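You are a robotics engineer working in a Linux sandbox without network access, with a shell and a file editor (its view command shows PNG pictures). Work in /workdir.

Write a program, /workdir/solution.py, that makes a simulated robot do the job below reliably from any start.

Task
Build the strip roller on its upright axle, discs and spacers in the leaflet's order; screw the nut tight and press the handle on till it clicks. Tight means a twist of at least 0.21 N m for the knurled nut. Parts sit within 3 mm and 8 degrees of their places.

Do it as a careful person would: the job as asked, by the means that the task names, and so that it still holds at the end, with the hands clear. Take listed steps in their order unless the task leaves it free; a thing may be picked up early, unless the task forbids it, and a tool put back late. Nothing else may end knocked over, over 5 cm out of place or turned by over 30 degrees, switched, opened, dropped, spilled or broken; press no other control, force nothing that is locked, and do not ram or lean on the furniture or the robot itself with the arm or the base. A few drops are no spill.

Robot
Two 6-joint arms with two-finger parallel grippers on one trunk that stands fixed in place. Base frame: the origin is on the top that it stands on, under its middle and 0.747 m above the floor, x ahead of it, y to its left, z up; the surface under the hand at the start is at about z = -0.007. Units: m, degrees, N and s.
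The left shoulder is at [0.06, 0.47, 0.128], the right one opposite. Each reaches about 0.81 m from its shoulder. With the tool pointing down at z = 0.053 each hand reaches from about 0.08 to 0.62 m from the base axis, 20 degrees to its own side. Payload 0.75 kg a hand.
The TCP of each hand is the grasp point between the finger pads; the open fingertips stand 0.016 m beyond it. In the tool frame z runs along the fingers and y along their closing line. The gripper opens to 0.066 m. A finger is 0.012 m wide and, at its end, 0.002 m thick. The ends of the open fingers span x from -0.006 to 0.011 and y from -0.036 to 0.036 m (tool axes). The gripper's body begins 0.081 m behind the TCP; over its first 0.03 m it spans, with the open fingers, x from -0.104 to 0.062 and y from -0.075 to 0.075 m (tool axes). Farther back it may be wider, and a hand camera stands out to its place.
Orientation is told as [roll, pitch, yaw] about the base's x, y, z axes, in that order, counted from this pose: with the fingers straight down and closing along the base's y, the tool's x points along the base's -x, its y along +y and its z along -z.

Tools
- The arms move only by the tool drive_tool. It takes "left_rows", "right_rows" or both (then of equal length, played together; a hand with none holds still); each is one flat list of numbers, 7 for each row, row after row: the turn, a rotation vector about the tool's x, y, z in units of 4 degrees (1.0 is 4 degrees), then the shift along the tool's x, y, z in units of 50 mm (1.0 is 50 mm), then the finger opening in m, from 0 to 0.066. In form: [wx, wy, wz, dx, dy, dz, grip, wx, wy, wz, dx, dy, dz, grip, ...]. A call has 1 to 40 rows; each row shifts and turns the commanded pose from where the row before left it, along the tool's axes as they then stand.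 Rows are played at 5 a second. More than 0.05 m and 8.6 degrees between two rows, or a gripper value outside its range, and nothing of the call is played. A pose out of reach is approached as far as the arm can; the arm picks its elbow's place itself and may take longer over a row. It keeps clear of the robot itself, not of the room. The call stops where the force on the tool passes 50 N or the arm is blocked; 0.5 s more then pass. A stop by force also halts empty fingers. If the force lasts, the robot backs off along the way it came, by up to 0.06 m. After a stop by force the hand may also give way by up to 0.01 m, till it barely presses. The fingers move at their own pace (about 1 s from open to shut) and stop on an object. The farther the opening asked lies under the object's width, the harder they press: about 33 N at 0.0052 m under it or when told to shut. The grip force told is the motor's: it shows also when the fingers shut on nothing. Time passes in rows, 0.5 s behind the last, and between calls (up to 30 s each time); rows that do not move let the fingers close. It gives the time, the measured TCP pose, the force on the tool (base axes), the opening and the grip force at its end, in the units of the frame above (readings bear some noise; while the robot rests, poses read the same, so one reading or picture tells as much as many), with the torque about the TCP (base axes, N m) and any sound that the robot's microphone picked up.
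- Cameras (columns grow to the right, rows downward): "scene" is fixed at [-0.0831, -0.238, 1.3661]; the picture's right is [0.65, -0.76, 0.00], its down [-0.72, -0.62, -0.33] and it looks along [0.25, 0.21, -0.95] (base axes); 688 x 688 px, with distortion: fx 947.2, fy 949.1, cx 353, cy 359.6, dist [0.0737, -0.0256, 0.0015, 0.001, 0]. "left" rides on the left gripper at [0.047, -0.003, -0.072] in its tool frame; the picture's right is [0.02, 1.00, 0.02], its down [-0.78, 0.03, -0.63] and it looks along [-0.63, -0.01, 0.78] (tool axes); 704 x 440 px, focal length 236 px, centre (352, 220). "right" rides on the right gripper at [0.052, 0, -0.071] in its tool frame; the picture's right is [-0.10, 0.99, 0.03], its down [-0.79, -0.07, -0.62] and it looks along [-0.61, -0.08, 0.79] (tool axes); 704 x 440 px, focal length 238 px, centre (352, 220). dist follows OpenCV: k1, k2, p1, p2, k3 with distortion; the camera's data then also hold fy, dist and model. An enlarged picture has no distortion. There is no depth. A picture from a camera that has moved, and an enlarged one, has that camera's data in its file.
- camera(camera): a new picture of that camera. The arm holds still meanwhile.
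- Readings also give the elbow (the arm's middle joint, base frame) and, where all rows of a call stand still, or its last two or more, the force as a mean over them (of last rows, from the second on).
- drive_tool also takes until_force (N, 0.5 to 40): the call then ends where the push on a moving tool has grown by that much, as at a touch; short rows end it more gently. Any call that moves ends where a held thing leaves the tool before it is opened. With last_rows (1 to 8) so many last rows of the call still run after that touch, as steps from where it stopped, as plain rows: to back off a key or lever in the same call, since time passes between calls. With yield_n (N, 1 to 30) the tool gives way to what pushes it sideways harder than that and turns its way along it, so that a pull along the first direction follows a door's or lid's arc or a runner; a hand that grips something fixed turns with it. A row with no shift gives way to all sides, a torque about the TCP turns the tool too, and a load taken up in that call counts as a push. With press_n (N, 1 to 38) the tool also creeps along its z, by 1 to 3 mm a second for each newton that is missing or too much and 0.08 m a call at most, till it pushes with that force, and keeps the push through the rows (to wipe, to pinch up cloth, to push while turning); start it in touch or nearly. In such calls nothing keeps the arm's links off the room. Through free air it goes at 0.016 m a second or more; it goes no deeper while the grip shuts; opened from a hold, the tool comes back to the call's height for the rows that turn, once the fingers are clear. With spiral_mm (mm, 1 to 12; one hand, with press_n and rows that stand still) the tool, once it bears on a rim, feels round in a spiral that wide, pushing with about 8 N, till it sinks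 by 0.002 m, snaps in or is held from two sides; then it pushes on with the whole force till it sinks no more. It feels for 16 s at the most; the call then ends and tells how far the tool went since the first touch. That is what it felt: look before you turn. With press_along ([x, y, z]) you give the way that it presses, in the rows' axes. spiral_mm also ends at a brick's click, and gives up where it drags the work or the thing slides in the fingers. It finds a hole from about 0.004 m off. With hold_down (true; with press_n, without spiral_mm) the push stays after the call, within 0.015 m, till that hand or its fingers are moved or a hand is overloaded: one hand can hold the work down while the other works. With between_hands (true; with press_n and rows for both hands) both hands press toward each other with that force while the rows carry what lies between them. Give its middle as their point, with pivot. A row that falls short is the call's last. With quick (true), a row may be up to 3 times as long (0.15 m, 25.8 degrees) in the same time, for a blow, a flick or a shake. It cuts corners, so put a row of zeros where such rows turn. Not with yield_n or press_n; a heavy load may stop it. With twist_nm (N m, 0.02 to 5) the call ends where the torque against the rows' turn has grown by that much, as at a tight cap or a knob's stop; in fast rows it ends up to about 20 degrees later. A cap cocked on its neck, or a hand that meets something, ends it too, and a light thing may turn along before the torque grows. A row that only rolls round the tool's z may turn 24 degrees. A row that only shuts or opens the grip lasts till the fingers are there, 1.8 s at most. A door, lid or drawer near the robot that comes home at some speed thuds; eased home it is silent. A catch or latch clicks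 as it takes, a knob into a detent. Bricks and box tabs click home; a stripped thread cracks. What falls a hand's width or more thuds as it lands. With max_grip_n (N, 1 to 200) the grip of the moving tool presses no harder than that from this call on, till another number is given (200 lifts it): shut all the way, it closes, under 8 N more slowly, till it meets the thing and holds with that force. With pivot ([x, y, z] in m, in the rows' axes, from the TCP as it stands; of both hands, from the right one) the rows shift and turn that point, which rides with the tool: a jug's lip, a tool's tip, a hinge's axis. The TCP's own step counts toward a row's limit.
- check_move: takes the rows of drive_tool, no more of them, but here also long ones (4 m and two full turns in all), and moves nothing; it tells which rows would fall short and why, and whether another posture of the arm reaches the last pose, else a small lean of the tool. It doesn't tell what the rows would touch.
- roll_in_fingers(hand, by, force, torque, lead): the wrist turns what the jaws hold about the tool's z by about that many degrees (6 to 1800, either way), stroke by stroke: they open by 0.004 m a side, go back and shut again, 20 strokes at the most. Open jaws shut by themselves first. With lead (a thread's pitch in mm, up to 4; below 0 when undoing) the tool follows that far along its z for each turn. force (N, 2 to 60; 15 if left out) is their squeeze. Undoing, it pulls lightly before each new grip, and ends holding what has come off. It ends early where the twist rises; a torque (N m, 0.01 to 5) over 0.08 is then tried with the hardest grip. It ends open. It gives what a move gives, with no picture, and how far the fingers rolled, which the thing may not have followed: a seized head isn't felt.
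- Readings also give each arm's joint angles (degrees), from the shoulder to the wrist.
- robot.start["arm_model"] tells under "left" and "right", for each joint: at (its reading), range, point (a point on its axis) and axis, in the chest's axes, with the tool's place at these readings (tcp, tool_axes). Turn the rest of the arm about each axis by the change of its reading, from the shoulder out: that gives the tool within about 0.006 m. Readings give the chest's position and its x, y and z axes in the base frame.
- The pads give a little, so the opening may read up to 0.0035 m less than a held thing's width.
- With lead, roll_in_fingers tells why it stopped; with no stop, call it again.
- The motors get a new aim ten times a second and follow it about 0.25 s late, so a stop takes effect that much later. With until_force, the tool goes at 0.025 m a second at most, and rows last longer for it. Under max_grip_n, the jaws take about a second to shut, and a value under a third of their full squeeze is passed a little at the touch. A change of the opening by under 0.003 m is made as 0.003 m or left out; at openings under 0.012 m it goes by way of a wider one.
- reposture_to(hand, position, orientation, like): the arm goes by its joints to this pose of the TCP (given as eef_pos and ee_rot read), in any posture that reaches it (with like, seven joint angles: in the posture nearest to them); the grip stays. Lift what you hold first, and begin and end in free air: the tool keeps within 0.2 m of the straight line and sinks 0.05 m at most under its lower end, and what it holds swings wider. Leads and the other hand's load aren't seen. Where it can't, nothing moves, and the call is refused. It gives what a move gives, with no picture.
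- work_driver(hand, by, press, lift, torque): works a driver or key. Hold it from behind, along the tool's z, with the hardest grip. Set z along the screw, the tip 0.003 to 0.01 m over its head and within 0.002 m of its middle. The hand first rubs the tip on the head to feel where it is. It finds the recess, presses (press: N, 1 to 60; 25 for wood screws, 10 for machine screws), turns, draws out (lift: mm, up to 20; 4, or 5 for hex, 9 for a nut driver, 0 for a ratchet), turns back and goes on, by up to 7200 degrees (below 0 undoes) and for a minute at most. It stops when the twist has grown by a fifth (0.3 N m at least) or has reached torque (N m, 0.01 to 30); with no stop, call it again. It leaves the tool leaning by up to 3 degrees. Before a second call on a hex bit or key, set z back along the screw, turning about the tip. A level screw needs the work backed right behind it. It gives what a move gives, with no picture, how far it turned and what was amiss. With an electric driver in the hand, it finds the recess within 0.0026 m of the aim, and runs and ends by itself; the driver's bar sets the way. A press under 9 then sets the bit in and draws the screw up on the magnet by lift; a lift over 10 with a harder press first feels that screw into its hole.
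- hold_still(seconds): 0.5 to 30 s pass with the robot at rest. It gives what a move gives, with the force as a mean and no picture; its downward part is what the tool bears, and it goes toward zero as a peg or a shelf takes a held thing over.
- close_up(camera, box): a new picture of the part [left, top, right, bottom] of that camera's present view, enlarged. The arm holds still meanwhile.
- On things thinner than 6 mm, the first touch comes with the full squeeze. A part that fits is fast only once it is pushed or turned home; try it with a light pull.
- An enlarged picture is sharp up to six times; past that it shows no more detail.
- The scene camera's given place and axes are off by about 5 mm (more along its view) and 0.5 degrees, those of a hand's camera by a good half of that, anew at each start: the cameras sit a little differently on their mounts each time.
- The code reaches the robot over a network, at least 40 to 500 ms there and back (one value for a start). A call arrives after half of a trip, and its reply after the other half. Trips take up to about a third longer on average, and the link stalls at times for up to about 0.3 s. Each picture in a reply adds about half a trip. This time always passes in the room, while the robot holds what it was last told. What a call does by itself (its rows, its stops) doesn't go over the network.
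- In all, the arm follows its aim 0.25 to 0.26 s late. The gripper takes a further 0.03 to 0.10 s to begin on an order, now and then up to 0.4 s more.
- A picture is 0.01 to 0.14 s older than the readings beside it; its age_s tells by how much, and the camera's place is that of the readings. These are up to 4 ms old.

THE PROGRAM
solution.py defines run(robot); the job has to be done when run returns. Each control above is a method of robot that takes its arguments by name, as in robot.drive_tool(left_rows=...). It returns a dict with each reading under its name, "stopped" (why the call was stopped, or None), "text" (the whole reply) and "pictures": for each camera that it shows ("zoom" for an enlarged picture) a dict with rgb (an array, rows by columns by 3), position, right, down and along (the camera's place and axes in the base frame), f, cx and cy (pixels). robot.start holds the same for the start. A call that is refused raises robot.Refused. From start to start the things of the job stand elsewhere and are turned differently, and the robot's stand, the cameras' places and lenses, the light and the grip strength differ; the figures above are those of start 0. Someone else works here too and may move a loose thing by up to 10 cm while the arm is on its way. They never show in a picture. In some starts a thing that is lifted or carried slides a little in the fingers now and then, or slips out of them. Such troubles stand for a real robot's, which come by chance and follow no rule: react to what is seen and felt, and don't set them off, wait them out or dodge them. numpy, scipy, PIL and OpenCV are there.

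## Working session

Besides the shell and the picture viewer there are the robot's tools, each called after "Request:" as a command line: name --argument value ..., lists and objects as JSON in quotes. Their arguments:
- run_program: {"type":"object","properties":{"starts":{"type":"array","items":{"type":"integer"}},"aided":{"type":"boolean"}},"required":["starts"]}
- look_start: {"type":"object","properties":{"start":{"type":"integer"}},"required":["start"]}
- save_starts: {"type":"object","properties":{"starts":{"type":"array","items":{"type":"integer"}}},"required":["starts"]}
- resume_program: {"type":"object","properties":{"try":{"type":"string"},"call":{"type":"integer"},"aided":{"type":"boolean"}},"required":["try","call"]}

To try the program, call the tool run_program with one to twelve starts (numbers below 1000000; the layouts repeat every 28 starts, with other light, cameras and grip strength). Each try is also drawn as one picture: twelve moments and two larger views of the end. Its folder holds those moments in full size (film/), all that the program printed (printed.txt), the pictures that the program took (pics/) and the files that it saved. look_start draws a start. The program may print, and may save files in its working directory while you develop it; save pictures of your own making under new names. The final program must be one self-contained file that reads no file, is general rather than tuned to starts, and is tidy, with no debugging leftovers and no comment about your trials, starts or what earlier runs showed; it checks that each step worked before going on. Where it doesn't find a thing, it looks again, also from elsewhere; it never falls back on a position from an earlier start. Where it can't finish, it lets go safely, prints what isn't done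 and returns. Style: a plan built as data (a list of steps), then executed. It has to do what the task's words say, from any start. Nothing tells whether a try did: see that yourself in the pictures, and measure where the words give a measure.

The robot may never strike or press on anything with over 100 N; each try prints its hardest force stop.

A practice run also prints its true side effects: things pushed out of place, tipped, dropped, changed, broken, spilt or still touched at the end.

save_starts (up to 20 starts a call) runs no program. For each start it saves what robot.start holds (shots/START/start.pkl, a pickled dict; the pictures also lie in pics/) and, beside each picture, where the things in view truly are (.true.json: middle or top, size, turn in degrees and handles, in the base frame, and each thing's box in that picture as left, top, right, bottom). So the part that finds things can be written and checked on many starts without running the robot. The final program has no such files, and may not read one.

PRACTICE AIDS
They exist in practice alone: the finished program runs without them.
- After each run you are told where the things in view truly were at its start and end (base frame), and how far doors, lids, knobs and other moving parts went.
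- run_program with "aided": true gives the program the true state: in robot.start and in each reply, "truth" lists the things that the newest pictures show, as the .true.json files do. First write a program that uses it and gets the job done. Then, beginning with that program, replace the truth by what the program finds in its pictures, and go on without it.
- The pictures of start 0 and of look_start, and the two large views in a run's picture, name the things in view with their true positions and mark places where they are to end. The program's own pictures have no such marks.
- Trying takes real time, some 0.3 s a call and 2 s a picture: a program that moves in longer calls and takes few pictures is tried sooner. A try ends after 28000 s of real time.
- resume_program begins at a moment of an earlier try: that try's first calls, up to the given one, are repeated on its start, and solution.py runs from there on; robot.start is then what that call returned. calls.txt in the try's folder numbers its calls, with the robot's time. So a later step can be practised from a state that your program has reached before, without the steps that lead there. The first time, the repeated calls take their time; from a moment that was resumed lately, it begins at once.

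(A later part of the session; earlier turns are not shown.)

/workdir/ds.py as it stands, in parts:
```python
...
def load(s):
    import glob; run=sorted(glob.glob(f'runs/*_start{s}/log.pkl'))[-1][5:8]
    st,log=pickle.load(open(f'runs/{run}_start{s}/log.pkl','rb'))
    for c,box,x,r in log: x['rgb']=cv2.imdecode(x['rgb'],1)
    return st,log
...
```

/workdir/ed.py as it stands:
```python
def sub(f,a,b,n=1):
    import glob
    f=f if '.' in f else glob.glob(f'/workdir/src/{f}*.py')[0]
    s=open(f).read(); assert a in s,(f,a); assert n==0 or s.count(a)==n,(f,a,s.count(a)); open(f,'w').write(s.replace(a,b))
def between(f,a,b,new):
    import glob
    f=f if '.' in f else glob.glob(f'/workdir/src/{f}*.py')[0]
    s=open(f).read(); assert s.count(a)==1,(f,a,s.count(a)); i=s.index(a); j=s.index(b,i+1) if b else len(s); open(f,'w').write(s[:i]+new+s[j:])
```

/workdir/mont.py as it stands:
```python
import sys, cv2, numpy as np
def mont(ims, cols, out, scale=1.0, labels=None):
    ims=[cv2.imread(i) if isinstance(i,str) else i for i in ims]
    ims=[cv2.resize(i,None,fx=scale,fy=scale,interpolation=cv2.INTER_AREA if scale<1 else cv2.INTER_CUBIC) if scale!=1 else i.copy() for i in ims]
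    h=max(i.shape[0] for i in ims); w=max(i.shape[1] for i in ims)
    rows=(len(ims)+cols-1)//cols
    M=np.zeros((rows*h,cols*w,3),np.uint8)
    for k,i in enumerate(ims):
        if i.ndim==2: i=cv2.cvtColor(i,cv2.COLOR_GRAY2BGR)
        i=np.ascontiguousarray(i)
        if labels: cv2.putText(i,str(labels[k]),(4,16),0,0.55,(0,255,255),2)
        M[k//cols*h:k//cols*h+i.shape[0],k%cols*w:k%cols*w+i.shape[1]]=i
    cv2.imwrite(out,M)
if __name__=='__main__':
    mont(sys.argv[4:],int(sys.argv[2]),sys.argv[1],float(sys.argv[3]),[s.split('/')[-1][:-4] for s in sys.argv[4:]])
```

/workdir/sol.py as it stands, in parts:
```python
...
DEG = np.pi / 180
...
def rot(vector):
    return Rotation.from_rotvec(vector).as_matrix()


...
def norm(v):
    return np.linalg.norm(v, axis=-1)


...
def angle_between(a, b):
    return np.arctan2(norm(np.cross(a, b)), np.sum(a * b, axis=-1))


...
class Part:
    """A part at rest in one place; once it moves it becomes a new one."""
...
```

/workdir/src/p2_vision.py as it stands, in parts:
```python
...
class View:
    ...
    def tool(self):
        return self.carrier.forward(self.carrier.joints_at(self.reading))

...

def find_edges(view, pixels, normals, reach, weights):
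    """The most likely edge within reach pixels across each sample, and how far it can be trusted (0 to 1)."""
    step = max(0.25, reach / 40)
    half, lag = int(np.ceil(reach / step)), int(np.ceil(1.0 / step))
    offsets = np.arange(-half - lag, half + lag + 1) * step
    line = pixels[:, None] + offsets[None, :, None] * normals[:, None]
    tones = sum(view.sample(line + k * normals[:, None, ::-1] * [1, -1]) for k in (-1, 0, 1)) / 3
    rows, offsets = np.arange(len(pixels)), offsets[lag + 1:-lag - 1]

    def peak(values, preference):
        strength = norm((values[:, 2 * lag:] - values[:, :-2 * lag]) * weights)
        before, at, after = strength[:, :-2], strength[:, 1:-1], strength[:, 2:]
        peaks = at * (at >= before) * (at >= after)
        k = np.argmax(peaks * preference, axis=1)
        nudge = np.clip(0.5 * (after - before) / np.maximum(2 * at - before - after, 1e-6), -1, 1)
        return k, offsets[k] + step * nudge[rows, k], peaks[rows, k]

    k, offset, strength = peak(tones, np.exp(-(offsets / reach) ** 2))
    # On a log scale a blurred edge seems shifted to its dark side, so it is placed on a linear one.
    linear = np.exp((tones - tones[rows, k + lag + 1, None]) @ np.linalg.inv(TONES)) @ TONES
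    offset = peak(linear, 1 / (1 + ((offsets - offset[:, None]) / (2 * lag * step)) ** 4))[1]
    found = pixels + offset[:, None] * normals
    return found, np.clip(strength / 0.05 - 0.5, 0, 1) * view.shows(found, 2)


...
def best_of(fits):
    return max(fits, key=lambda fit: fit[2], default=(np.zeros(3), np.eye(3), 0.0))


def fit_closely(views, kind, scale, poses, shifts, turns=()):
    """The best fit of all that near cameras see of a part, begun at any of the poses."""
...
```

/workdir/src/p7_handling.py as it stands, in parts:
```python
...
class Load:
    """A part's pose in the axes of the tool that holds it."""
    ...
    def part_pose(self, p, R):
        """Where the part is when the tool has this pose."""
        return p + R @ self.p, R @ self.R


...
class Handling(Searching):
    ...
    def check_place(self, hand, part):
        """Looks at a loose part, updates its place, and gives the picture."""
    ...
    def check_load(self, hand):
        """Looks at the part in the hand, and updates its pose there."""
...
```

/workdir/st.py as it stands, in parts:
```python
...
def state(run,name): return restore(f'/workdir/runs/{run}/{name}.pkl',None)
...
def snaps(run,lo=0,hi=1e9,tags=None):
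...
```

View /workdir/v/a.png

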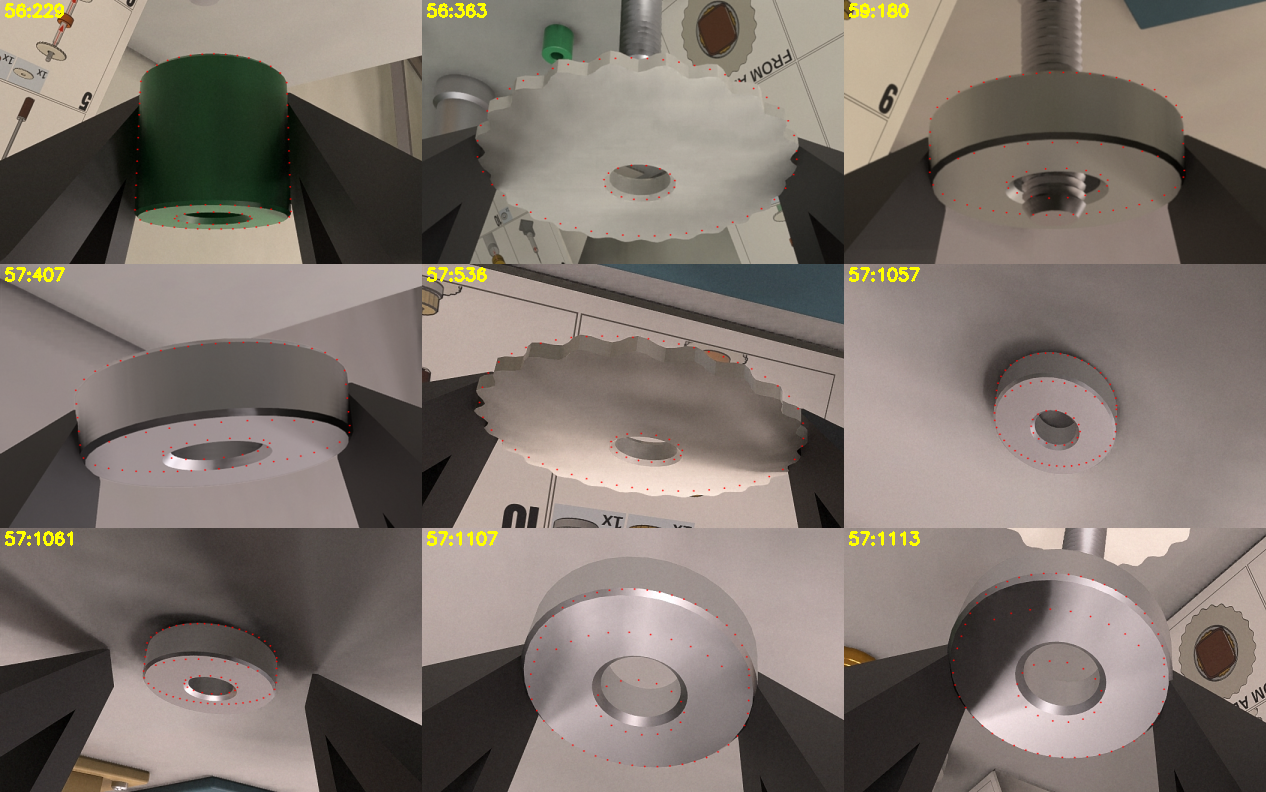

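```bash
cd /workdir && export OMP_NUM_THREADS=1 OPENBLAS_NUM_THREADS=1 && python3 - <<'E'
from ed import *
sub('p2','k = np.argmax(peaks * preference, axis=1)','k = np.argmax(np.tanh(peaks / CAP) * preference, axis=1)')
sub('p2','def find_edges(','CAP = 0.15\n\n\ndef find_edges(')
E
cat > t51.py <<'E'
"""benchmark of close fits. mode ref: builds bench_N.pkl ; mode test"""
from st import *
import collections
half=int(sys.argv[2]); runs=[[56,59,62,66],[57,60,65,67]][half]
def freedom(d,R):
    if d['tag']=='load':
        A=d['v'].tool[1]; return (A*[.002,.0005,.002]).T,[.2*A[:,1],.03*np.cross(A[:,1],R[:,2])]
    return np.diag([.003,.003,.0002]),[.1*Z]*(d['kind']=='handle')
def items():
    for s in runs:
        for i,d in enumerate(snaps(f'019_start{s}',tags=['load','place'])):
            k=d['kind']
            if k in('disc','narrow spacer') and i%4 and d['call'] not in(363,536,447) or d['tag']=='place' and (i%2 or k!='handle' and d['R'][2,2]<.999): continue
            yield (s,d['call']),d
def perturb(rng,d,p,R,f):
    fr=freedom(d,R); return p+rng.normal(size=3)@fr[0]*f*(1 if d['tag']=='load' else .6),(rot(rng.normal()*.3*f*fr[1][0])@R if fr[1] else R)
rng=np.random.default_rng(0)
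if sys.argv[1]=='ref':
    B={}
    for key,d in items():
        best=(d['p'],d['R'],0)
        for it in range(4 if d['kind']=='disc' else 16):
            G['CAP']=(.08,10)[it%2]
            best=best_of([best,fit_closely([d['v']],d['kind'],d['scale'],[perturb(rng,d,*best[:2],1.2*(it>1))],*freedom(d,best[1]))])
        B[key]=best
    pickle.dump(B,open(f'bench{half}.pkl','wb')); print(len(B),[(k,round(b[2],2).item()) for k,b in B.items() if b[2]<.75])
else:
    B=pickle.load(open(f'bench{half}.pkl','rb')); res=collections.defaultdict(lambda:collections.defaultdict(list))
    G['say']=lambda *a:None; w=state('019_start56','s1')
    for key,d in items():
        p0,R0,s0=B[key]
        if s0<.7: continue
        v,k=d['v'],d['kind']; w.map.scale=d['scale']
        for rep in range(1 if k=='disc' else 2):
          p,R=perturb(rng,d,p0,R0,1)
          for var in sys.argv[3:]:
            exec(var,G)
            hand=types.SimpleNamespace(look=lambda P=None:v,pose=v.tool,opening=0,width=.06)
            if d['tag']=='load':
                tcp,A=v.tool; hand.load=Load(k,d['scale'],A.T@(p-tcp),A.T@R); w.check_load(hand); q,C=hand.load.part_pose(tcp,A)
            else:
                part=Part(k,p,R)
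                with contextlib.suppress(Trouble): w.check_place(hand,part)
                q,C=part.p,part.R
            bad=norm(q-p0)>.001 or angle_between(C[:,2],R0[:,2])>2.5*DEG
            res[var][d['tag'][0]+k[:3]].append(bad)
            if bad and len(sys.argv)==4: print(key,k,(q-p0)*1e3,round(angle_between(C[:,2],R0[:,2])/DEG),round(s0,2))
    for var,r in res.items(): print(var,{k:f'{sum(v)}/{len(v)}' for k,v in sorted(r.items())})
E
time (python3 t51.py ref 0 & python3 t51.py ref 1; wait); time (for h in 0 1; do python3 t51.py test $h CAP=10 CAP=.25 CAP=.1 & done; wait)
```

```text
155 [((57, 407), 0.6), ((57, 410), 0.6), ((60, 465), 0.33)]
158 [((56, 159), 0.74), ((59, 180), 0.62)]
CAP=10 {'lcol': '0/44', 'ldis': '0/17', 'lhan': '2/24', 'lnar': '0/30', 'lnut': '2/22', 'lwid': '0/52', 'pcol': '0/16', 'pdis': '0/14', 'phan': '0/12', 'pnar': '0/16', 'pnut': '0/8', 'pwid': '0/18'}
CAP=.25 {'lcol': '0/44', 'ldis': '0/17', 'lhan': '3/24', 'lnar': '0/30', 'lnut': '4/22', 'lwid': '0/52', 'pcol': '0/16', 'pdis': '0/14', 'phan': '0/12', 'pnar': '0/16', 'pnut': '0/8', 'pwid': '0/18'}
CAP=.1 {'lcol': '0/44', 'ldis': '0/17', 'lhan': '1/24', 'lnar': '0/30', 'lnut': '3/22', 'lwid': '0/52', 'pcol': '0/16', 'pdis': '0/14', 'phan': '0/12', 'pnar': '0/16', 'pnut': '0/8', 'pwid': '0/18'}
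CAP=10 {'lcol': '0/46', 'ldis': '0/20', 'lhan': '0/24', 'lnar': '0/32', 'lnut': '1/24', 'lwid': '6/48', 'pcol': '0/16', 'pdis': '0/13', 'phan': '0/16', 'pnar': '0/18', 'pnut': '0/8', 'pwid': '0/16'}
CAP=.25 {'lcol': '0/46', 'ldis': '0/20', 'lhan': '1/24', 'lnar': '0/32', 'lnut': '0/24', 'lwid': '6/48', 'pcol': '0/16', 'pdis': '0/13', 'phan': '0/16', 'pnar': '0/18', 'pnut': '0/8', 'pwid': '0/16'}
CAP=.1 {'lcol': '0/46', 'ldis': '0/20', 'lhan': '1/24', 'lnar': '0/32', 'lnut': '0/24', 'lwid': '4/48', 'pcol': '0/16', 'pdis': '0/13', 'phan': '0/16', 'pnar': '0/18', 'pnut': '0/8', 'pwid': '0/16'}
real	2m29.436s
user	4m54.455s
sys	0m0.811s

real	2m17.123s
user	4m30.376s
sys	0m0.699s
```

```bash
cd /workdir && ls && wc -l src/* && cat build.sh && grep -n "CAP" src/*.py
```

```text
__pycache__
a.log
a.out
b.log
b.out
bench0.pkl
bench1.pkl
build.sh
cache
cs.py
dbg.py
dr.sh
dry
dry.py
ds.py
ed.py
fake.py
fit1.py
lg.sh
lib0.py
load.log
mont.py
pics
pnp0.py
pnp1.py
runs
shots
show.py
sn.py
sol.py
sol_019.py
sol_old.py
solution.py
src
src_019
src_ctx2
src_ctx3
st.py
start0
t1.py
t10.py
t11.py
t12.py
t13.py
t14.py
t15.py
t16.py
t17.py
t18.py
t19.py
t2.py
t20.py
t21.py
t22.py
t23.py
t24.py
t25.py
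t26.py
t27.py
t28.py
t29.out
t29.py
t3.py
t30.py
t31.py
t32.py
t33.py
t34.py
t4.py
t40.py
t41.py
t42.pkl
t42.py
t43.py
t44.py
t45.py
t46.py
t47.py
t48.py
t49.py
t5.py
t50.py
t51.py
t6.py
t7.py
t8.py
t9.py
tr.py
v
x1.py
x2.py
x3.py
x4.py
x5.py
x6.py
x7.py
x8.py
x9.py
xd.py
xf.py
   210 src/p1_kinematics.py
   455 src/p2_vision.py
   178 src/p3_map.py
   232 src/p4_room.py
   267 src/p5_motion.py
   182 src/p6_job.py
   332 src/p7_handling.py
   430 src/p8_assembly.py
  2286 total
#!/bin/sh
cd /workdir && cat src/p*.py | grep -v '#DBG$' > sol.py && cat src/p*.py dbg.py $1 > solution.py && python3 -m py_compile solution.py sol.py
src/p2_vision.py:225:CAP = 0.15
src/p2_vision.py:241:        k = np.argmax(np.tanh(peaks / CAP) * preference, axis=1)
```

```bash
cd /workdir && python3 - <<'E'
from ed import *
sub('p2','np.tanh(peaks / CAP) * preference','peaks * preference')
E
sed -n 220,228p src/p2_vision.py; cat src/p1_kinematics.py
```

```text
            pieces.append(loop(view, placed(rim + face), near))
        pieces.append(loop(view, placed(circle(shape.mouth, 0.0, 32) + face)))
    return tuple(map(np.vstack, zip(*pieces)))


CAP = 0.15


def find_edges(view, pixels, normals, reach, weights):
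"""Builds the strip roller on its upright axle.

The arms' readings are off by millimetres and degrees, so the program first maps the table and
calibrates both arms against that map with their own cameras. It then reads the leaflet, writes
the job down as a list of steps, and carries them out, checking each one before the next.
"""
import contextlib
import itertools
import re
from dataclasses import dataclass, field
from functools import cached_property, lru_cache

import cv2
import numpy as np
from scipy import ndimage
from scipy.sparse.csgraph import dijkstra
from scipy.spatial import ConvexHull, cKDTree
from scipy.spatial.transform import Rotation

# ----------------------------------------------------------------------------- geometry

X, Y, Z = np.eye(3)
DOWN = FLIP = np.diag([-1.0, 1.0, -1.0])
DEG = np.pi / 180


class Trouble(Exception):
    """Something did not go as planned."""


class NoWay(Trouble):
    """A hand cannot get to a place without touching something."""


def rot(vector):
    return Rotation.from_rotvec(vector).as_matrix()


def rotvec(matrix):
    return Rotation.from_matrix(matrix).as_rotvec()


def norm(v):
    return np.linalg.norm(v, axis=-1)


def unit(v):
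    return v / (norm(v)[..., None] + 1e-12)


def wrap(angle, period=2 * np.pi):
    return (angle + period / 2) % period - period / 2


def angle_between(a, b):
    return np.arctan2(norm(np.cross(a, b)), np.sum(a * b, axis=-1))


def swing(a, b):
    """The shortest rotation that takes direction a to direction b."""
    return rot(unit(np.cross(a, b) + 1e-9 * X) * angle_between(a, b))


def about(axis, angle):
    """Rotations about the coordinate axis 0, 1 or 2, for any array of angles."""
    i, j = (axis + 1) % 3, (axis + 2) % 3
    m = np.zeros(np.shape(angle) + (3, 3))
    m[..., axis, axis] = 1
    m[..., i, i] = m[..., j, j] = np.cos(angle)
    m[..., j, i] = np.sin(angle)
    m[..., i, j] = -m[..., j, i]
    return m


def attitude(yaw, lean):
    """Tool axes with a level closing line and the fingers leaning toward the heading yaw."""
    return about(2, yaw) @ about(1, -np.asarray(lean)) @ DOWN


def heading(angle):
    return np.stack([np.cos(angle), np.sin(angle), np.zeros(np.shape(angle))], axis=-1)


def bearing_of(v):
    return np.arctan2(v[1], v[0])


def circle(radius, z=0.0, count=48):
    return heading(np.linspace(0, 2 * np.pi, count, endpoint=False)) * radius + z * Z


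def lattice(low, high, step):
    """Points that fill a box, at most step apart, as an array with one axis for each direction."""
    axes = [np.linspace(a, b, int(np.ceil((b - a) / step - 1e-6)) + 1) for a, b in zip(low, high)]
    return np.stack(np.meshgrid(*axes, indexing="ij"), axis=-1)


def box_points(low, high, step):
    return lattice(low, high, step).reshape(-1, len(low))


def apply(R, v):
    return (R @ np.asarray(v)[..., None])[..., 0]


# ----------------------------------------------------------------------------- the arms

UPPER_ARM = np.array([0.05955, 0.0, 0.3])
FOREARM = 0.3
HAND = 0.19975
OPEN = 0.066
TIP = np.array([0.0, 0.0, 0.016])
JOINTS = [0, 1, 3, 4, 5, 6]


class Arm:
    """One arm's true kinematics, and how its readings differ from them."""

    def __init__(self, name, start):
        model = start["arm_model"][name]
        self.name, self.white, self.width = name, np.ones(3), OPEN
        self.shoulder = np.add(model["point"][1], np.round(start["chest position"], 3))
        self.side = np.sign(self.shoulder[1])
        mirror = model["axis"][0][2]
        self.limits = np.sort(np.radians(model["range"])[JOINTS].T * [mirror, 1, 1, mirror, 1, mirror], axis=0)
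        p, R = self.read_pose(start)
        c, C = picture_pose(start["pictures"][name])
        self.mount = R.T @ (c - p), R.T @ C
        # The errors: joint offsets, shift and tilt of the base, turn and shift of the camera on its mount.
        self.spread = np.r_[np.radians([1.5, 1, 1, 4, 3, 4]), 0.006, 0.006, 0.002, [0.5 * DEG] * 2,
                            [0.3 * DEG] * 3, [0.003] * 3]
        self.prior, self.errors = np.zeros((2, len(self.spread)))

    def read_pose(self, reply):
        R = Rotation.from_euler("xyz", reply[self.name + "_ee_rot"], degrees=True).as_matrix()
        return np.array(reply[self.name + "_eef_pos"]), R @ DOWN

    def links(self, q):
        """Elbow, wrist, TCP and tool axes for joint angles of any leading shape."""
        q = np.moveaxis(np.asarray(q), -1, 0)
        waist = about(2, q[0])
        fore = waist @ about(1, q[1] + q[2])
        elbow = self.shoulder + waist @ about(1, q[1]) @ UPPER_ARM
        wrist = elbow + FOREARM * fore[..., 2]
        R = fore @ about(2, q[3]) @ about(1, q[4]) @ about(2, q[5])
        return elbow, wrist, wrist + HAND * R[..., 2], R

    def forward(self, q):
        return self.links(q)[2:]

    def inverse(self, p, R):
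        """Elbow-up joint angles; those of a stretched arm where the pose is out of reach."""
        w = p - HAND * R[..., 2] - self.shoulder
        upper, kink = norm(UPPER_ARM), np.arctan2(UPPER_ARM[0], UPPER_ARM[2])
        bend = np.arccos(np.clip((norm(w) ** 2 - upper ** 2 - FOREARM ** 2) / (2 * upper * FOREARM), -1, 1))
        waist = np.arctan2(w[..., 1], w[..., 0])
        lift = np.arctan2(norm(w[..., :2]), w[..., 2])
        lift = lift - np.arctan2(FOREARM * np.sin(bend), upper + FOREARM * np.cos(bend))
        W = np.swapaxes(about(2, waist) @ about(1, lift + bend), -1, -2) @ R
        return np.stack([waist, lift - kink, bend + kink,
                         np.arctan2(W[..., 1, 2], W[..., 0, 2]),
                         np.arccos(np.clip(W[..., 2, 2], -1, 1)),
                         np.arctan2(W[..., 2, 1], -W[..., 2, 0])], axis=-1)

    def joints_at(self, reading):
        """The true joint angles at a pose read as position and rotation vector."""
        tilt = rot(np.r_[self.errors[9:11], 0])
        p = (reading[..., :3] - self.shoulder) @ tilt.T + self.shoulder + self.errors[6:9]
        return self.inverse(p, tilt @ rot(reading[..., 3:])) + self.errors[:6]

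    def as_read(self, q):
        """The pose that is read at true joint angles."""
        tilt = rot(np.r_[self.errors[9:11], 0])
        p, R = self.forward(q - self.errors[:6])
        return (p - self.shoulder - self.errors[6:9]) @ tilt + self.shoulder, tilt.T @ R

    def true_mount(self):
        turn = rot(self.errors[-6:-3])
        return TIP + turn @ (self.mount[0] + self.errors[-3:] - TIP), turn @ self.mount[1]

    def camera_pose(self, reading):
        (p, R), (c, C) = self.forward(self.joints_at(reading)), self.true_mount()
        return p + R @ c, R @ C

    def reading_of(self, picture):
        c, C = picture_pose(picture)
        R = C @ self.mount[1].T
        return np.r_[c - R @ self.mount[0], rotvec(R)]


class SceneCamera:
    """The fixed camera, with the same interface as an arm that carries one."""

    def __init__(self, start):
        self.name, self.white, self.width = "scene", np.ones(3), None
        self.given = picture_pose(start["pictures"]["scene"])
        self.spread = np.r_[[0.5 * DEG] * 3, [0.006] * 3]
        self.prior, self.errors = np.zeros((2, len(self.spread)))

    def camera_pose(self, _reading):
        return self.given[0] + self.errors[3:], rot(self.errors[:3]) @ self.given[1]

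    def reading_of(self, _picture):
        return np.zeros(6)


def picture_pose(picture):
    axes = np.array([picture["right"], picture["down"], picture["along"]], float).T
    return np.array(picture["position"], float), rot(rotvec(axes))
```

```bash
cd /workdir && cat src/p5_motion.py src/p6_job.py
```

```text
# ----------------------------------------------------------------------------- moving a hand

SAG = np.radians([0, 1.5, 2.1, 1.8, 2.1, 0])  # how far each joint hangs, per metre of lever
FRICTION = np.radians([0.3, 0.54, 0.42, 0.18, 0.12, 0.28])  # how far each joint trails its aim
LONGEST_REACH = 0.59  # from shoulder to wrist, with the elbow still bent
STIFFNESS = np.array([200, 195, 210, 85, 85, 20])  # of each joint, in N m per radian


class Hand(Arm):
    """Drives one arm through joint angles, making up for its sag and friction."""

    def __init__(self, robot, name):
        super().__init__(name, robot.start)
        self.robot, self.opening, self.load, self.heard_click = robot, OPEN, None, False
        self.lead = np.zeros(6)  # how far the aim is ahead of each joint, sag aside
        self.note(robot.start)

    def note(self, reply):
        p, R = self.read_pose(reply)
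        self.reading = np.r_[p, rotvec(R)]
        self.width = reply[self.name + "_width"]
        self.force = np.array(reply[self.name + "_contact_force"])
        self.torque = np.array(reply[self.name + "_wrist_torque"])
        self.heard_click |= bool(re.search("heard.*(click|snap)", reply["text"]))

    @property
    def q(self):
        return self.joints_at(self.reading)

    @property
    def pose(self):
        return self.forward(self.q)

    def allows(self, q):
        """Whether joint angles are within range, with neither elbow nor wrist quite straight."""
        margin = 3 * DEG + np.abs(self.errors[:6])
        inside = np.all((q > self.limits[0] + margin) & (q < self.limits[1] - margin), axis=-1)
        return inside & (q[..., 2] > 34 * DEG) & (q[..., 4] > 15 * DEG) & (np.abs(q[..., 3]) < 140 * DEG)

    def posture(self, bearing, radius, height, lean, roll=0.0, tilt=0.0):
        """Joint angles for a pose given from the shoulder; bearings count toward the other arm."""
        yaw = -self.side * np.asarray(bearing)
        p = self.shoulder * [1, 1, 0] + heading(yaw) * np.asarray(radius)[..., None] + np.multiply.outer(height, Z)
        R = about(2, yaw) @ about(0, self.side * tilt) @ about(1, -lean) @ about(2, self.side * roll) @ DOWN
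        return self.inverse(p, R)

    def hover(self, p, R):
        """The pose above a grasp, with the wrist swung toward the shoulder where the arm is too short for it."""
        p = p - 0.03 * R[..., 2] + 0.04 * Z
        wrist = p - HAND * R[..., 2] - self.shoulder
        excess = np.clip(norm(wrist) - LONGEST_REACH, 0, 0.02)[..., None]
        return p, rot(unit(np.cross(R[..., 2], wrist)) * excess / HAND) @ R

    def levers(self, q):
        """How the TCP moves with each joint."""
        q = np.asarray(q)[..., None, :]
        return (self.forward(q + 1e-5 * np.eye(6))[0] - self.forward(q)[0]) / 1e-5

    def sag(self, q):
        return -SAG * self.levers(q)[..., 2]

    def play(self, rows, **options):
        """Plays rows, and tells whether a force or twist asked for in the options ended them."""
        for first in range(0, len(rows), 40):
            flat = np.c_[rows, np.full(len(rows), self.opening)][first:first + 40].ravel().tolist()
            reply = self.robot.drive_tool(**{self.name + "_rows": flat}, **options)
            self.note(reply)
            if reply["stopped"]:
                # A stop at a touch keeps the aim on its line; any other makes the measured pose the aim.
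                self.lead = self.sag(self.q) * ("until_force" not in options)
                if "until_force" in options or "twist_nm" in options:
                    return True
                raise Trouble(f"the {self.name} hand was stopped: {reply['stopped']}")
        return False

    def follow(self, path, speed=1.0, touching=False, **options):
        """Moves through joint angles. While touching, the aim is kept however far the arm trails."""
        path = np.vstack([self.q, path])
        if path[1:, 2].min() < 20 * DEG or np.abs(np.diff(path, axis=0)).max() > 60 * DEG:
            raise Trouble(f"a pose is out of the {self.name} hand's reach")
        lengths = self.rows_through(path)
        lengths = np.max([norm(lengths[:, :3]) / 1.5, norm(lengths[:, 3:]) / 0.65,
                          np.abs(np.diff(path, axis=0)).max(axis=1) / (7 * DEG)], axis=0) / speed
        along = np.r_[0, np.cumsum(lengths + 1e-9)]
        k = np.arange(int(along[-1]) + 3 if along[-1] > 0.2 else 1) + 0.5
        paces = np.r_[0, np.cumsum(np.minimum(np.minimum(k, k[::-1]) / 2, 1))]
        path = np.array([np.interp(paces / paces[-1] * along[-1], along, joint) for joint in path.T]).T
        leads = [self.lead]
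        for step in np.diff(path, axis=0):
            leads.append(np.clip(leads[-1] + 15 * step, -FRICTION, FRICTION))
        aims = path - self.sag(path) + leads
        before = self.force, self.torque  #DBG
        if self.play(self.rows_through(aims), **options):
            return True
        moved(self.name, path, aims, self.q, before, (self.force, self.torque), touching, self.errors.copy())  #DBG
        self.lead = aims[-1] + self.sag(self.q) - self.q
        if not touching:
            gone = np.abs(self.q - path[0]) > 0.07 * DEG
            self.lead = np.where(gone, leads[-1], np.clip(self.lead, -FRICTION, FRICTION))
            if norm(self.forward(self.q)[0] - self.forward(path[-1])[0]) > 0.03:
                raise Trouble(f"the {self.name} hand did not get where it was sent")
        return False

    def lead_by(self, lead):
        """Eases the aim over to a given distance from where the joints stand."""
        count = int(np.abs(lead - self.lead).sum() / (3 * DEG)) + 2
        aims = self.q - self.sag(self.q) + np.linspace(self.lead, lead, count)
        self.play(self.rows_through(aims))
        self.lead = aims[-1] + self.sag(self.q) - self.q

    def push(self, p, R, force):
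        """Leans on what the tool touches at this pose, with about this force."""
        self.lead_by(self.inverse(p, R) - self.q + self.levers(self.q) @ force / STIFFNESS)

    def relax(self):
        if np.any(np.abs(self.lead[:3]) > FRICTION[:3] + 0.2 * DEG):
            self.lead_by(np.zeros(6))

    def rows_through(self, path):
        p, R = self.as_read(path)
        back = np.swapaxes(R[:-1], 1, 2)
        return np.c_[rotvec(back @ R[1:]) / (4 * DEG), apply(back, np.diff(p, axis=0)) / 0.05]

    def move(self, p, R, speed=0.4, **options):
        """Moves the tool on a straight line."""
        start, turn = self.pose
        share = np.linspace(0, 1, 21)[1:, None]
        path = self.inverse(start + share * (p - start), rot(share * rotvec(R @ turn.T)) @ turn)
        return self.follow(path, speed, **options)

    def settle(self, p, R, tolerance):
        """Moves to a pose in free air, and again till it is within tolerance along x, y and z."""
        for _ in range(8):
            if norm((self.pose[0] - p) / tolerance) < 1 and norm(rotvec(self.pose[1] @ R.T)) < 0.8 * DEG:
                break
            self.move(p, R)

    def grip(self, opening, force=200):
        self.opening = opening
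        self.play(np.zeros((2, 6)), max_grip_n=force)

    def has_in_view(self, points):
        """Whether the camera sees points, given in tool axes, past the fingers and what they hold."""
        c, C = self.true_mount()

        def project(p):
            v = (p - c) @ C
            return v[..., :2] / np.maximum(v[..., 2:], 1e-3)

        seen = np.all(np.abs(project(points)) < [1.3, 0.85], axis=-1)
        for body in [self.load.points()] + [(FINGER_WEDGE + self.width / 2 * Y) * [1, side, 1] for side in (-1, 1)]:
            sides = ConvexHull(project(body)).equations
            seen &= np.max(project(points) @ sides[:, :2].T + sides[:, 2], axis=-1) > 0.06
        return seen

    def look(self, points=None):
        """A new picture. It also tells the hand's pose more exactly than a move's reply does."""
        view = take_picture(self.robot, self, self.reading, points)
        self.reading = view.reading
        return view


def take_picture(robot, carrier, reading, points=None):
    """A new picture, enlarged to just hold the points if any are given."""
    if points is None:
        return View(carrier, robot.camera(camera=carrier.name)["pictures"][carrier.name])
    whole = View(carrier, robot.start["pictures"][carrier.name])
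    whole.reading = reading
    pixels = np.clip(whole.update().project(points), 0, whole.size)
    size = whole.size * np.clip(np.max(np.ptp(pixels, axis=0) / whole.size), 1 / 6, 1)
    low = np.clip((pixels.min(axis=0) + pixels.max(axis=0) - size) / 2, 0, whole.size - size)
    box = [int(round(edge)) for edge in (*low, *(low + size))]
    return View(carrier, robot.close_up(camera=carrier.name, box=box)["pictures"]["zoom"])


def around(point, radius):
    return point + radius * unit(box_points([-1] * 3, [1] * 3, 1))


# ----------------------------------------------------------------------------- keeping clear

def hand_spheres(width):
    """Spheres (x, y, z, radius) that cover the gripper, in tool axes."""
    back = np.array([0, 0.007, 0.016, 0.028, 0.043, 0.062, 0.082])
    radius = 0.005 + 0.23 * back
    fingers = [np.c_[np.full(7, 0.003), side * (width / 2 + radius - 0.002), 0.012 - back, radius] for side in (-1, 1)]
    rail = [[x, y, -0.098, 0.022] for x in (-0.015, 0.012) for y in np.linspace(-0.058, 0.058, 5)]
    cameras = [[-0.083, 0, -0.108, 0.029], [-0.05, 0, -0.115, 0.018], [0.054, 0, -0.08, 0.015]]
    return np.vstack(fingers + [rail, cameras, [[0, 0, z, 0.04] for z in (-0.135, -0.17, -0.2)]])


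class Obstacles:
    """Points on everything that a hand has to keep clear of, above the table."""

    AMPLE = 0.035

    def __init__(self, points, table):
        self.tree, self.table = cKDTree(points, compact_nodes=False, balanced_tree=False), table

    def distance(self, points, limit=0.08):
        return np.minimum(self.tree.query(points, distance_upper_bound=limit)[0], limit)

    def gaps(self, hand, q, fine=False, width=None):
        """The least gap around hand, load and forearm, for each row of joint angles.

        Overlaps count threefold. So do the fingers' gaps in fine work, where they may come down to the table.
        """
        spheres = hand_spheres(max(hand.width, hand.opening) if width is None else width)
        if hand.load is not None and not fine:
            spheres = np.vstack([spheres, np.insert(hand.load.points(), 3, 0.002, axis=1)])
        elbow, wrist, p, R = hand.links(q)
        forearm = wrist[:, None] + np.linspace(0.15, 1, 6)[:, None] * (elbow - wrist)[:, None]
        centres = np.concatenate([p[:, None] + spheres[:, :3] @ np.swapaxes(R, 1, 2), forearm], axis=1)
        radii = np.r_[spheres[:, 3], np.full(6, 0.04)]
        exact = fine & (radii < 0.012)
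        gaps = np.minimum(self.distance(centres), np.where(exact, 1.0, centres[..., 2] - self.table)) - radii
        upper = (elbow - hand.shoulder)[:, None]
        offsets = centres[:, :-6] - hand.shoulder
        share = np.clip(np.sum(offsets * upper, axis=-1, keepdims=True) / norm(UPPER_ARM) ** 2, 0, 1)
        gaps[:, :-6] = np.minimum(gaps[:, :-6], norm(offsets - share * upper) - 0.05 - radii[:-6])
        return np.minimum(np.min(gaps * np.where(exact | (gaps < 0), 3, 1), axis=1), self.AMPLE)

    def clearance(self, hand, q, **options):
        """The gaps for joint angles of any leading shape; -1 where the arm cannot be."""
        valid = hand.allows(q)
        least = np.full(valid.shape, -1.0)
        least[valid] = self.gaps(hand, q[valid], **options)
        return least

    def route(self, hand, goal, rooms):
        """Joint angles that lead to the goal with the first of the given amounts of room that there is."""
        ends = np.array([hand.q, goal])
        p, R = hand.forward(ends)
        inward = unit((hand.shoulder - p) * [1, 1, 0])
        near = [hand.inverse(p + up * Z - back * R[..., 2] + home * inward, R)
                for up in (0, 0.05, 0.12, 0.22) for back in (0, 0.06) for home in (0, 0.08)][1:]
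        rng = np.random.default_rng(0)
        bearings = np.sort(-hand.side * ends[:, 0]) + [-0.3, 0.3]
        far = hand.posture(*rng.uniform([bearings[0], 0.2, 0.12, 0], [bearings[1], 0.55, 0.44, 1.1], (160, 4)).T)
        far[:, 5] = rng.choice([*ends[:, 5], ends[:, 5].mean(), 0], len(far))
        nodes = np.vstack(near + [far])
        nodes = np.vstack([ends, nodes[self.clearance(hand, nodes) > 0.012]])
        at_ends = self.gaps(hand, ends)

        def passable(a, b, room):
            path = np.linspace(a, b, int(np.abs(b - a).max() / (1.5 * DEG)) + 3)
            away = norm(hand.forward(path)[0][:, None] - p) + 0.03 * norm(path[:, None] - ends)
            needed = np.minimum(np.min(at_ends + 0.15 * away, axis=1) - 0.004, room)
            return np.all((self.gaps(hand, path) >= needed) | (away[:, 0] < 0.015))

        for room in rooms:
            lengths = norm((nodes[:, None] - nodes) * [1, 1, 1, 0.4, 0.4, 0.2]) + 0.05
            for _ in range(300):
                before = dijkstra(lengths, indices=0, return_predecessors=True)[1]
                if before[1] < 0:
                    break
                stops = [1]
                while stops[0] != 0:
                    stops.insert(0, before[stops[0]])
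                blocked = [(a, b) for a, b in zip(stops, stops[1:]) if not passable(nodes[a], nodes[b], room)]
                if not blocked:
                    return np.vstack([np.linspace(nodes[a], nodes[b], 40) for a, b in zip(stops, stops[1:])])
                for a, b in blocked:
                    lengths[a, b] = lengths[b, a] = 0
        raise NoWay(f"there is no free way for the {hand.name} hand")


# ----------------------------------------------------------------------------- getting to know the table

PARK = (-5 * DEG, 0.27, 0.35, 0.0)
SWEEPS = [[(bearing * DEG, 0.28, 0.35, -2 * DEG) for bearing in range(-10, 96, 15)],
          [(bearing * DEG, 0.31, 0.38, 22 * DEG) for bearing in range(88, -12, -14)]]
TWISTED = [(30 * DEG, 0.30, 0.35, -5 * DEG, -50 * DEG, -25 * DEG), (70 * DEG, 0.30, 0.35, 0.0, 70 * DEG, 25 * DEG)]
FAR_ROUND, CLOSE_BY = (0.03, 0.02, 0.01), (0.01,)  # the room that a hand tries to keep on its way


class Workplace:
    """The two hands, what they know of the table, and how they get about and look at things."""

    def __init__(self, robot):
        self.robot = robot
        self.scene = SceneCamera(robot.start)
        self.hands = [Hand(robot, name) for name in ("left", "right")]
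        self.map = Map([self.scene] + self.hands)
        self.rng = np.random.default_rng(0)
        self.fixtures = self.axle = self.leaflet = self.active = None
        self.views, self.overview = [], []

    def obstacles(self, without=None, axle=True):
        points = [self.fixtures] + [part.points(self.map.scale) for part in self.map.loose() if part is not without]
        return Obstacles(np.vstack(points + [self.axle.points()] * axle), self.map.table)

    def travel(self, hand, goal, rooms=FAR_ROUND):
        """Takes a hand to given joint angles, after parking the other one."""
        if self.active not in (None, hand):
            self.park()
        self.active = hand
        hand.follow(self.obstacles().route(hand, goal, rooms), speed=0.7 if hand.load else 1.0)

    def park(self):
        if self.active is not None:
            self.travel(self.active, self.active.posture(*PARK))
            self.active = None

    def scene_views(self):
        size = np.array(self.robot.start["pictures"]["scene"]["rgb"].shape[1::-1])
        corners = [np.array([i, j]) * 0.31 for i in range(3) for j in range(3)]
        boxes = [np.r_[size * corner, size * (corner + 0.38)].astype(int).tolist() for corner in corners]
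        return [View(self.scene, self.robot.close_up(camera="scene", box=box)["pictures"]["zoom"]) for box in boxes]

    def survey(self):
        """Looks the table over from above everything on it, and maps what is there."""
        def visit(hand, postures, look=True):
            for posture in postures:
                hand.follow(np.linspace(hand.q, hand.posture(*posture), 40))
                yield hand.look() if look else None

        for hand in self.hands:
            list(visit(hand, [(-hand.side * hand.q[0], *PARK[1:]), PARK], look=False))
        self.overview = self.scene_views()
        own, sweeps = {self.scene: self.overview}, []
        for hand in self.hands:
            sweeps += [list(visit(hand, postures)) for postures in SWEEPS]
            own[hand] = sweeps[-2] + sweeps[-1] + list(visit(hand, TWISTED + [PARK]))
        for carrier, views in own.items():
            carrier.white = white_of(views)
            self.views += views
        self.calibrate(own)
        self.find_fixtures(sweeps)
        for hand in self.hands:
            self.calibrate_closely(hand)
        for view in self.views:
            view.update()
        self.find_fixtures(sweeps)

    def calibrate(self, own):
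        for view in own[self.scene]:
            self.map.discover(view)
        self.map.adjust()
        for hand in self.hands:
            shift, support = camera_shift(hand, own[hand])
            if support > 0.5:
                hand.prior[-3:], hand.errors[-3:], hand.spread[-3:] = shift, shift, 0.0004
            for doubt, least in ((5 * DEG, 4), (1.5 * DEG, 3)):
                for view in own[hand]:
                    self.map.lock_on(view.update(), doubt, least)
                self.map.adjust()
            self.map.scale_doubt = 0.04
            for view in own[hand]:
                self.map.discover(view.update())
            self.map.adjust()
        self.map.sort_out()
        for view in self.views:
            self.map.resight(view.update())
        self.map.adjust()
        for view in self.views:
            view.update()

    def calibrate_closely(self, hand):
        """Looks at the parts from near by, in postures that differ as much as they can."""
        parts = [part for part in self.map.loose() if norm(part.p - hand.shoulder) < 0.68]
        used = [hand.q]

        def novelty(sight, q):
            return np.where(sight[:, 2] < -0.55, norm((q[:, None] - used) * [1, 1, 1, 1, 1, 0.5]).min(axis=1), -np.inf)

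        for k, part in enumerate(self.rng.permutation(parts * 3)):
            if len(used) <= 12 and self.go_to_see([hand], part.p, (0.22, 0.16)[k % 2], novelty, 0.05):
                view = hand.look()
                for reach in (0.004, 0.008) if len(used) < 6 else (0.003,):
                    self.map.resight(view, reach)
                if len(used) % 2 == 0:
                    self.map.resight(hand.look(around(part.p, 0.04)))
                    self.map.adjust()
                used.append(hand.q)
        say('calibrated', hand.name, len(used), np.percentile(norm(self.map.misses[:, :3]), [50, 90, 99]), round(self.map.scale, 3), self.map.table * 1e3)  #DBG

    def find_fixtures(self, sweeps):
        """Finds the stand, the handle and the leaflet, and notes all that is to stay where it is."""
        table, scale = self.map.table, self.map.scale
        stands = find_rectangles(*warm_map(self.views, table + STAND_PLATE[2]), *STAND_PLATE[:2],
                                 np.arange(-90, 90, 1.5) * DEG, 1)
        if not stands or stands[0][2] < 0.4:
            raise Trouble("the axle's stand is not to be seen")
        self.axle = Axle(np.r_[stands[0][0][:2], table], stands[0][1], scale)
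        self.map.parts = [part for part in self.map.parts if part.kind != "handle"]
        self.map.parts += [Part("handle", p, R) for p, R in find_handles(self.views, scale, table)[:1]]
        cloud = point_cloud(sweeps)
        self.leaflet = find_leaflet(cloud, self.axle.stand, table)
        foreign = (cloud[:, 2] > table - 0.008) & (cloud[:, 2] < 0.3)
        foreign &= cKDTree(self.axle.stand_points()[:, :2]).query(cloud[:, :2])[0] > 0.012
        for part in self.map.parts:
            shadow = (cloud[:, 2] < table + 0.006) & (not part.on_peg)
            foreign &= cKDTree(part.points(scale)).query(cloud)[0] > np.where(shadow, 0.04, 0.016)
        cloud = without_strays(cloud[foreign])
        columns = [np.c_[cloud[:, :2], np.maximum(cloud[:, 2] - drop, table)] for drop in np.arange(0, 0.3, 0.01)]
        page = self.leaflet.at(*box_points([-0.01, 0], [1.01, PAGE_HEIGHT], 0.02).T)
        pegs = [part.p + circle(0.005, z, 5) for part in self.map.parts if part.on_peg for z in (-0.005, 0.004, 0.012)]
        self.fixtures = np.vstack([np.unique(np.round(np.vstack(columns) / 0.005), axis=0) * 0.005,
                                   page, self.axle.stand_points(), *pegs, self.body_points()])

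    def body_points(self):
        """Points on the robot's trunk, which leans backward, and on the arms' bases."""
        points = [circle(0.06 if z < 0.07 else 0.04, z, 24) - 0.15 * z * X for z in np.arange(0, 0.6, 0.015)]
        for hand in self.hands:
            base = [box_points([-0.2, -0.103, 0.005], [0.105, 0.103, 0.005], 0.008)]
            base += [circle(0.08, z) for z in np.arange(0.03, 0.18, 0.015)]
            points.append(np.vstack(base) + hand.shoulder * [1, 1, 0])
        return np.vstack(points)

    def go_to_see(self, hands, target, distance, merit, size=0.03):
        """Takes a hand to where its camera sees the target best; gives that hand, or None.

        merit rates lines of sight and joint angles; nothing may block the line beyond size from the target.
        """
        obstacles, choices = self.obstacles(), []
        for hand in hands:
            ahead = bearing_of(target - hand.shoulder)
            yaw, lean, tilt = self.rng.uniform([ahead - 2.8, -0.6, -0.5], [ahead + 2.8, 1.1, 0.5], (600, 3)).T
            R = about(2, yaw) @ about(0, tilt) @ attitude(0.0, lean)
            camera = hand.true_mount()[0]
            sight = R @ unit(TIP + 0.015 * X - camera)
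            q = hand.inverse(target - distance * sight - R @ camera, R)
            line = target - sight[:, None] * np.linspace(size, distance, 12)[:, None]
            good = (obstacles.clearance(hand, q, width=OPEN) > 0.025) & (obstacles.distance(line).min(axis=1) > 0.008)
            scores = np.where(good, merit(sight, q) + 0.1 * (hand is self.active), -np.inf)
            choices += [(scores[k], hand, q[k]) for k in np.argsort(-scores)[:3] if np.isfinite(scores[k])]
        for _, hand, q in sorted(choices, key=lambda choice: -choice[0]):
            hand.opening = hand.opening if hand.load else OPEN
            with contextlib.suppress(NoWay):
                self.travel(hand, q)
                return hand
            say('no way', hand.name, hand.q / DEG, q / DEG, hand.errors[:6] / DEG, obstacles.gaps(hand, np.array([hand.q, q])) * 1e3)  #DBG
        return None

    def read_leaflet(self):
        """The spacers in the leaflet's order."""
        facing = np.cross(self.leaflet.up, self.leaflet.right)
        for icon in SPACER_ICONS:
            spacers = read_spacers(self.leaflet, self.views)
            if all(spacers.count(kind) == KIT.get(kind) for kind in spacers):
                save(self, "s0")  #DBG
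                self.views = []
                return spacers
            hand = self.go_to_see(self.hands, self.leaflet.at(*icon), 0.25, lambda sight, _: sight @ facing)
            self.views += [hand.look()] if hand else []
        raise Trouble("the leaflet cannot be read")
```

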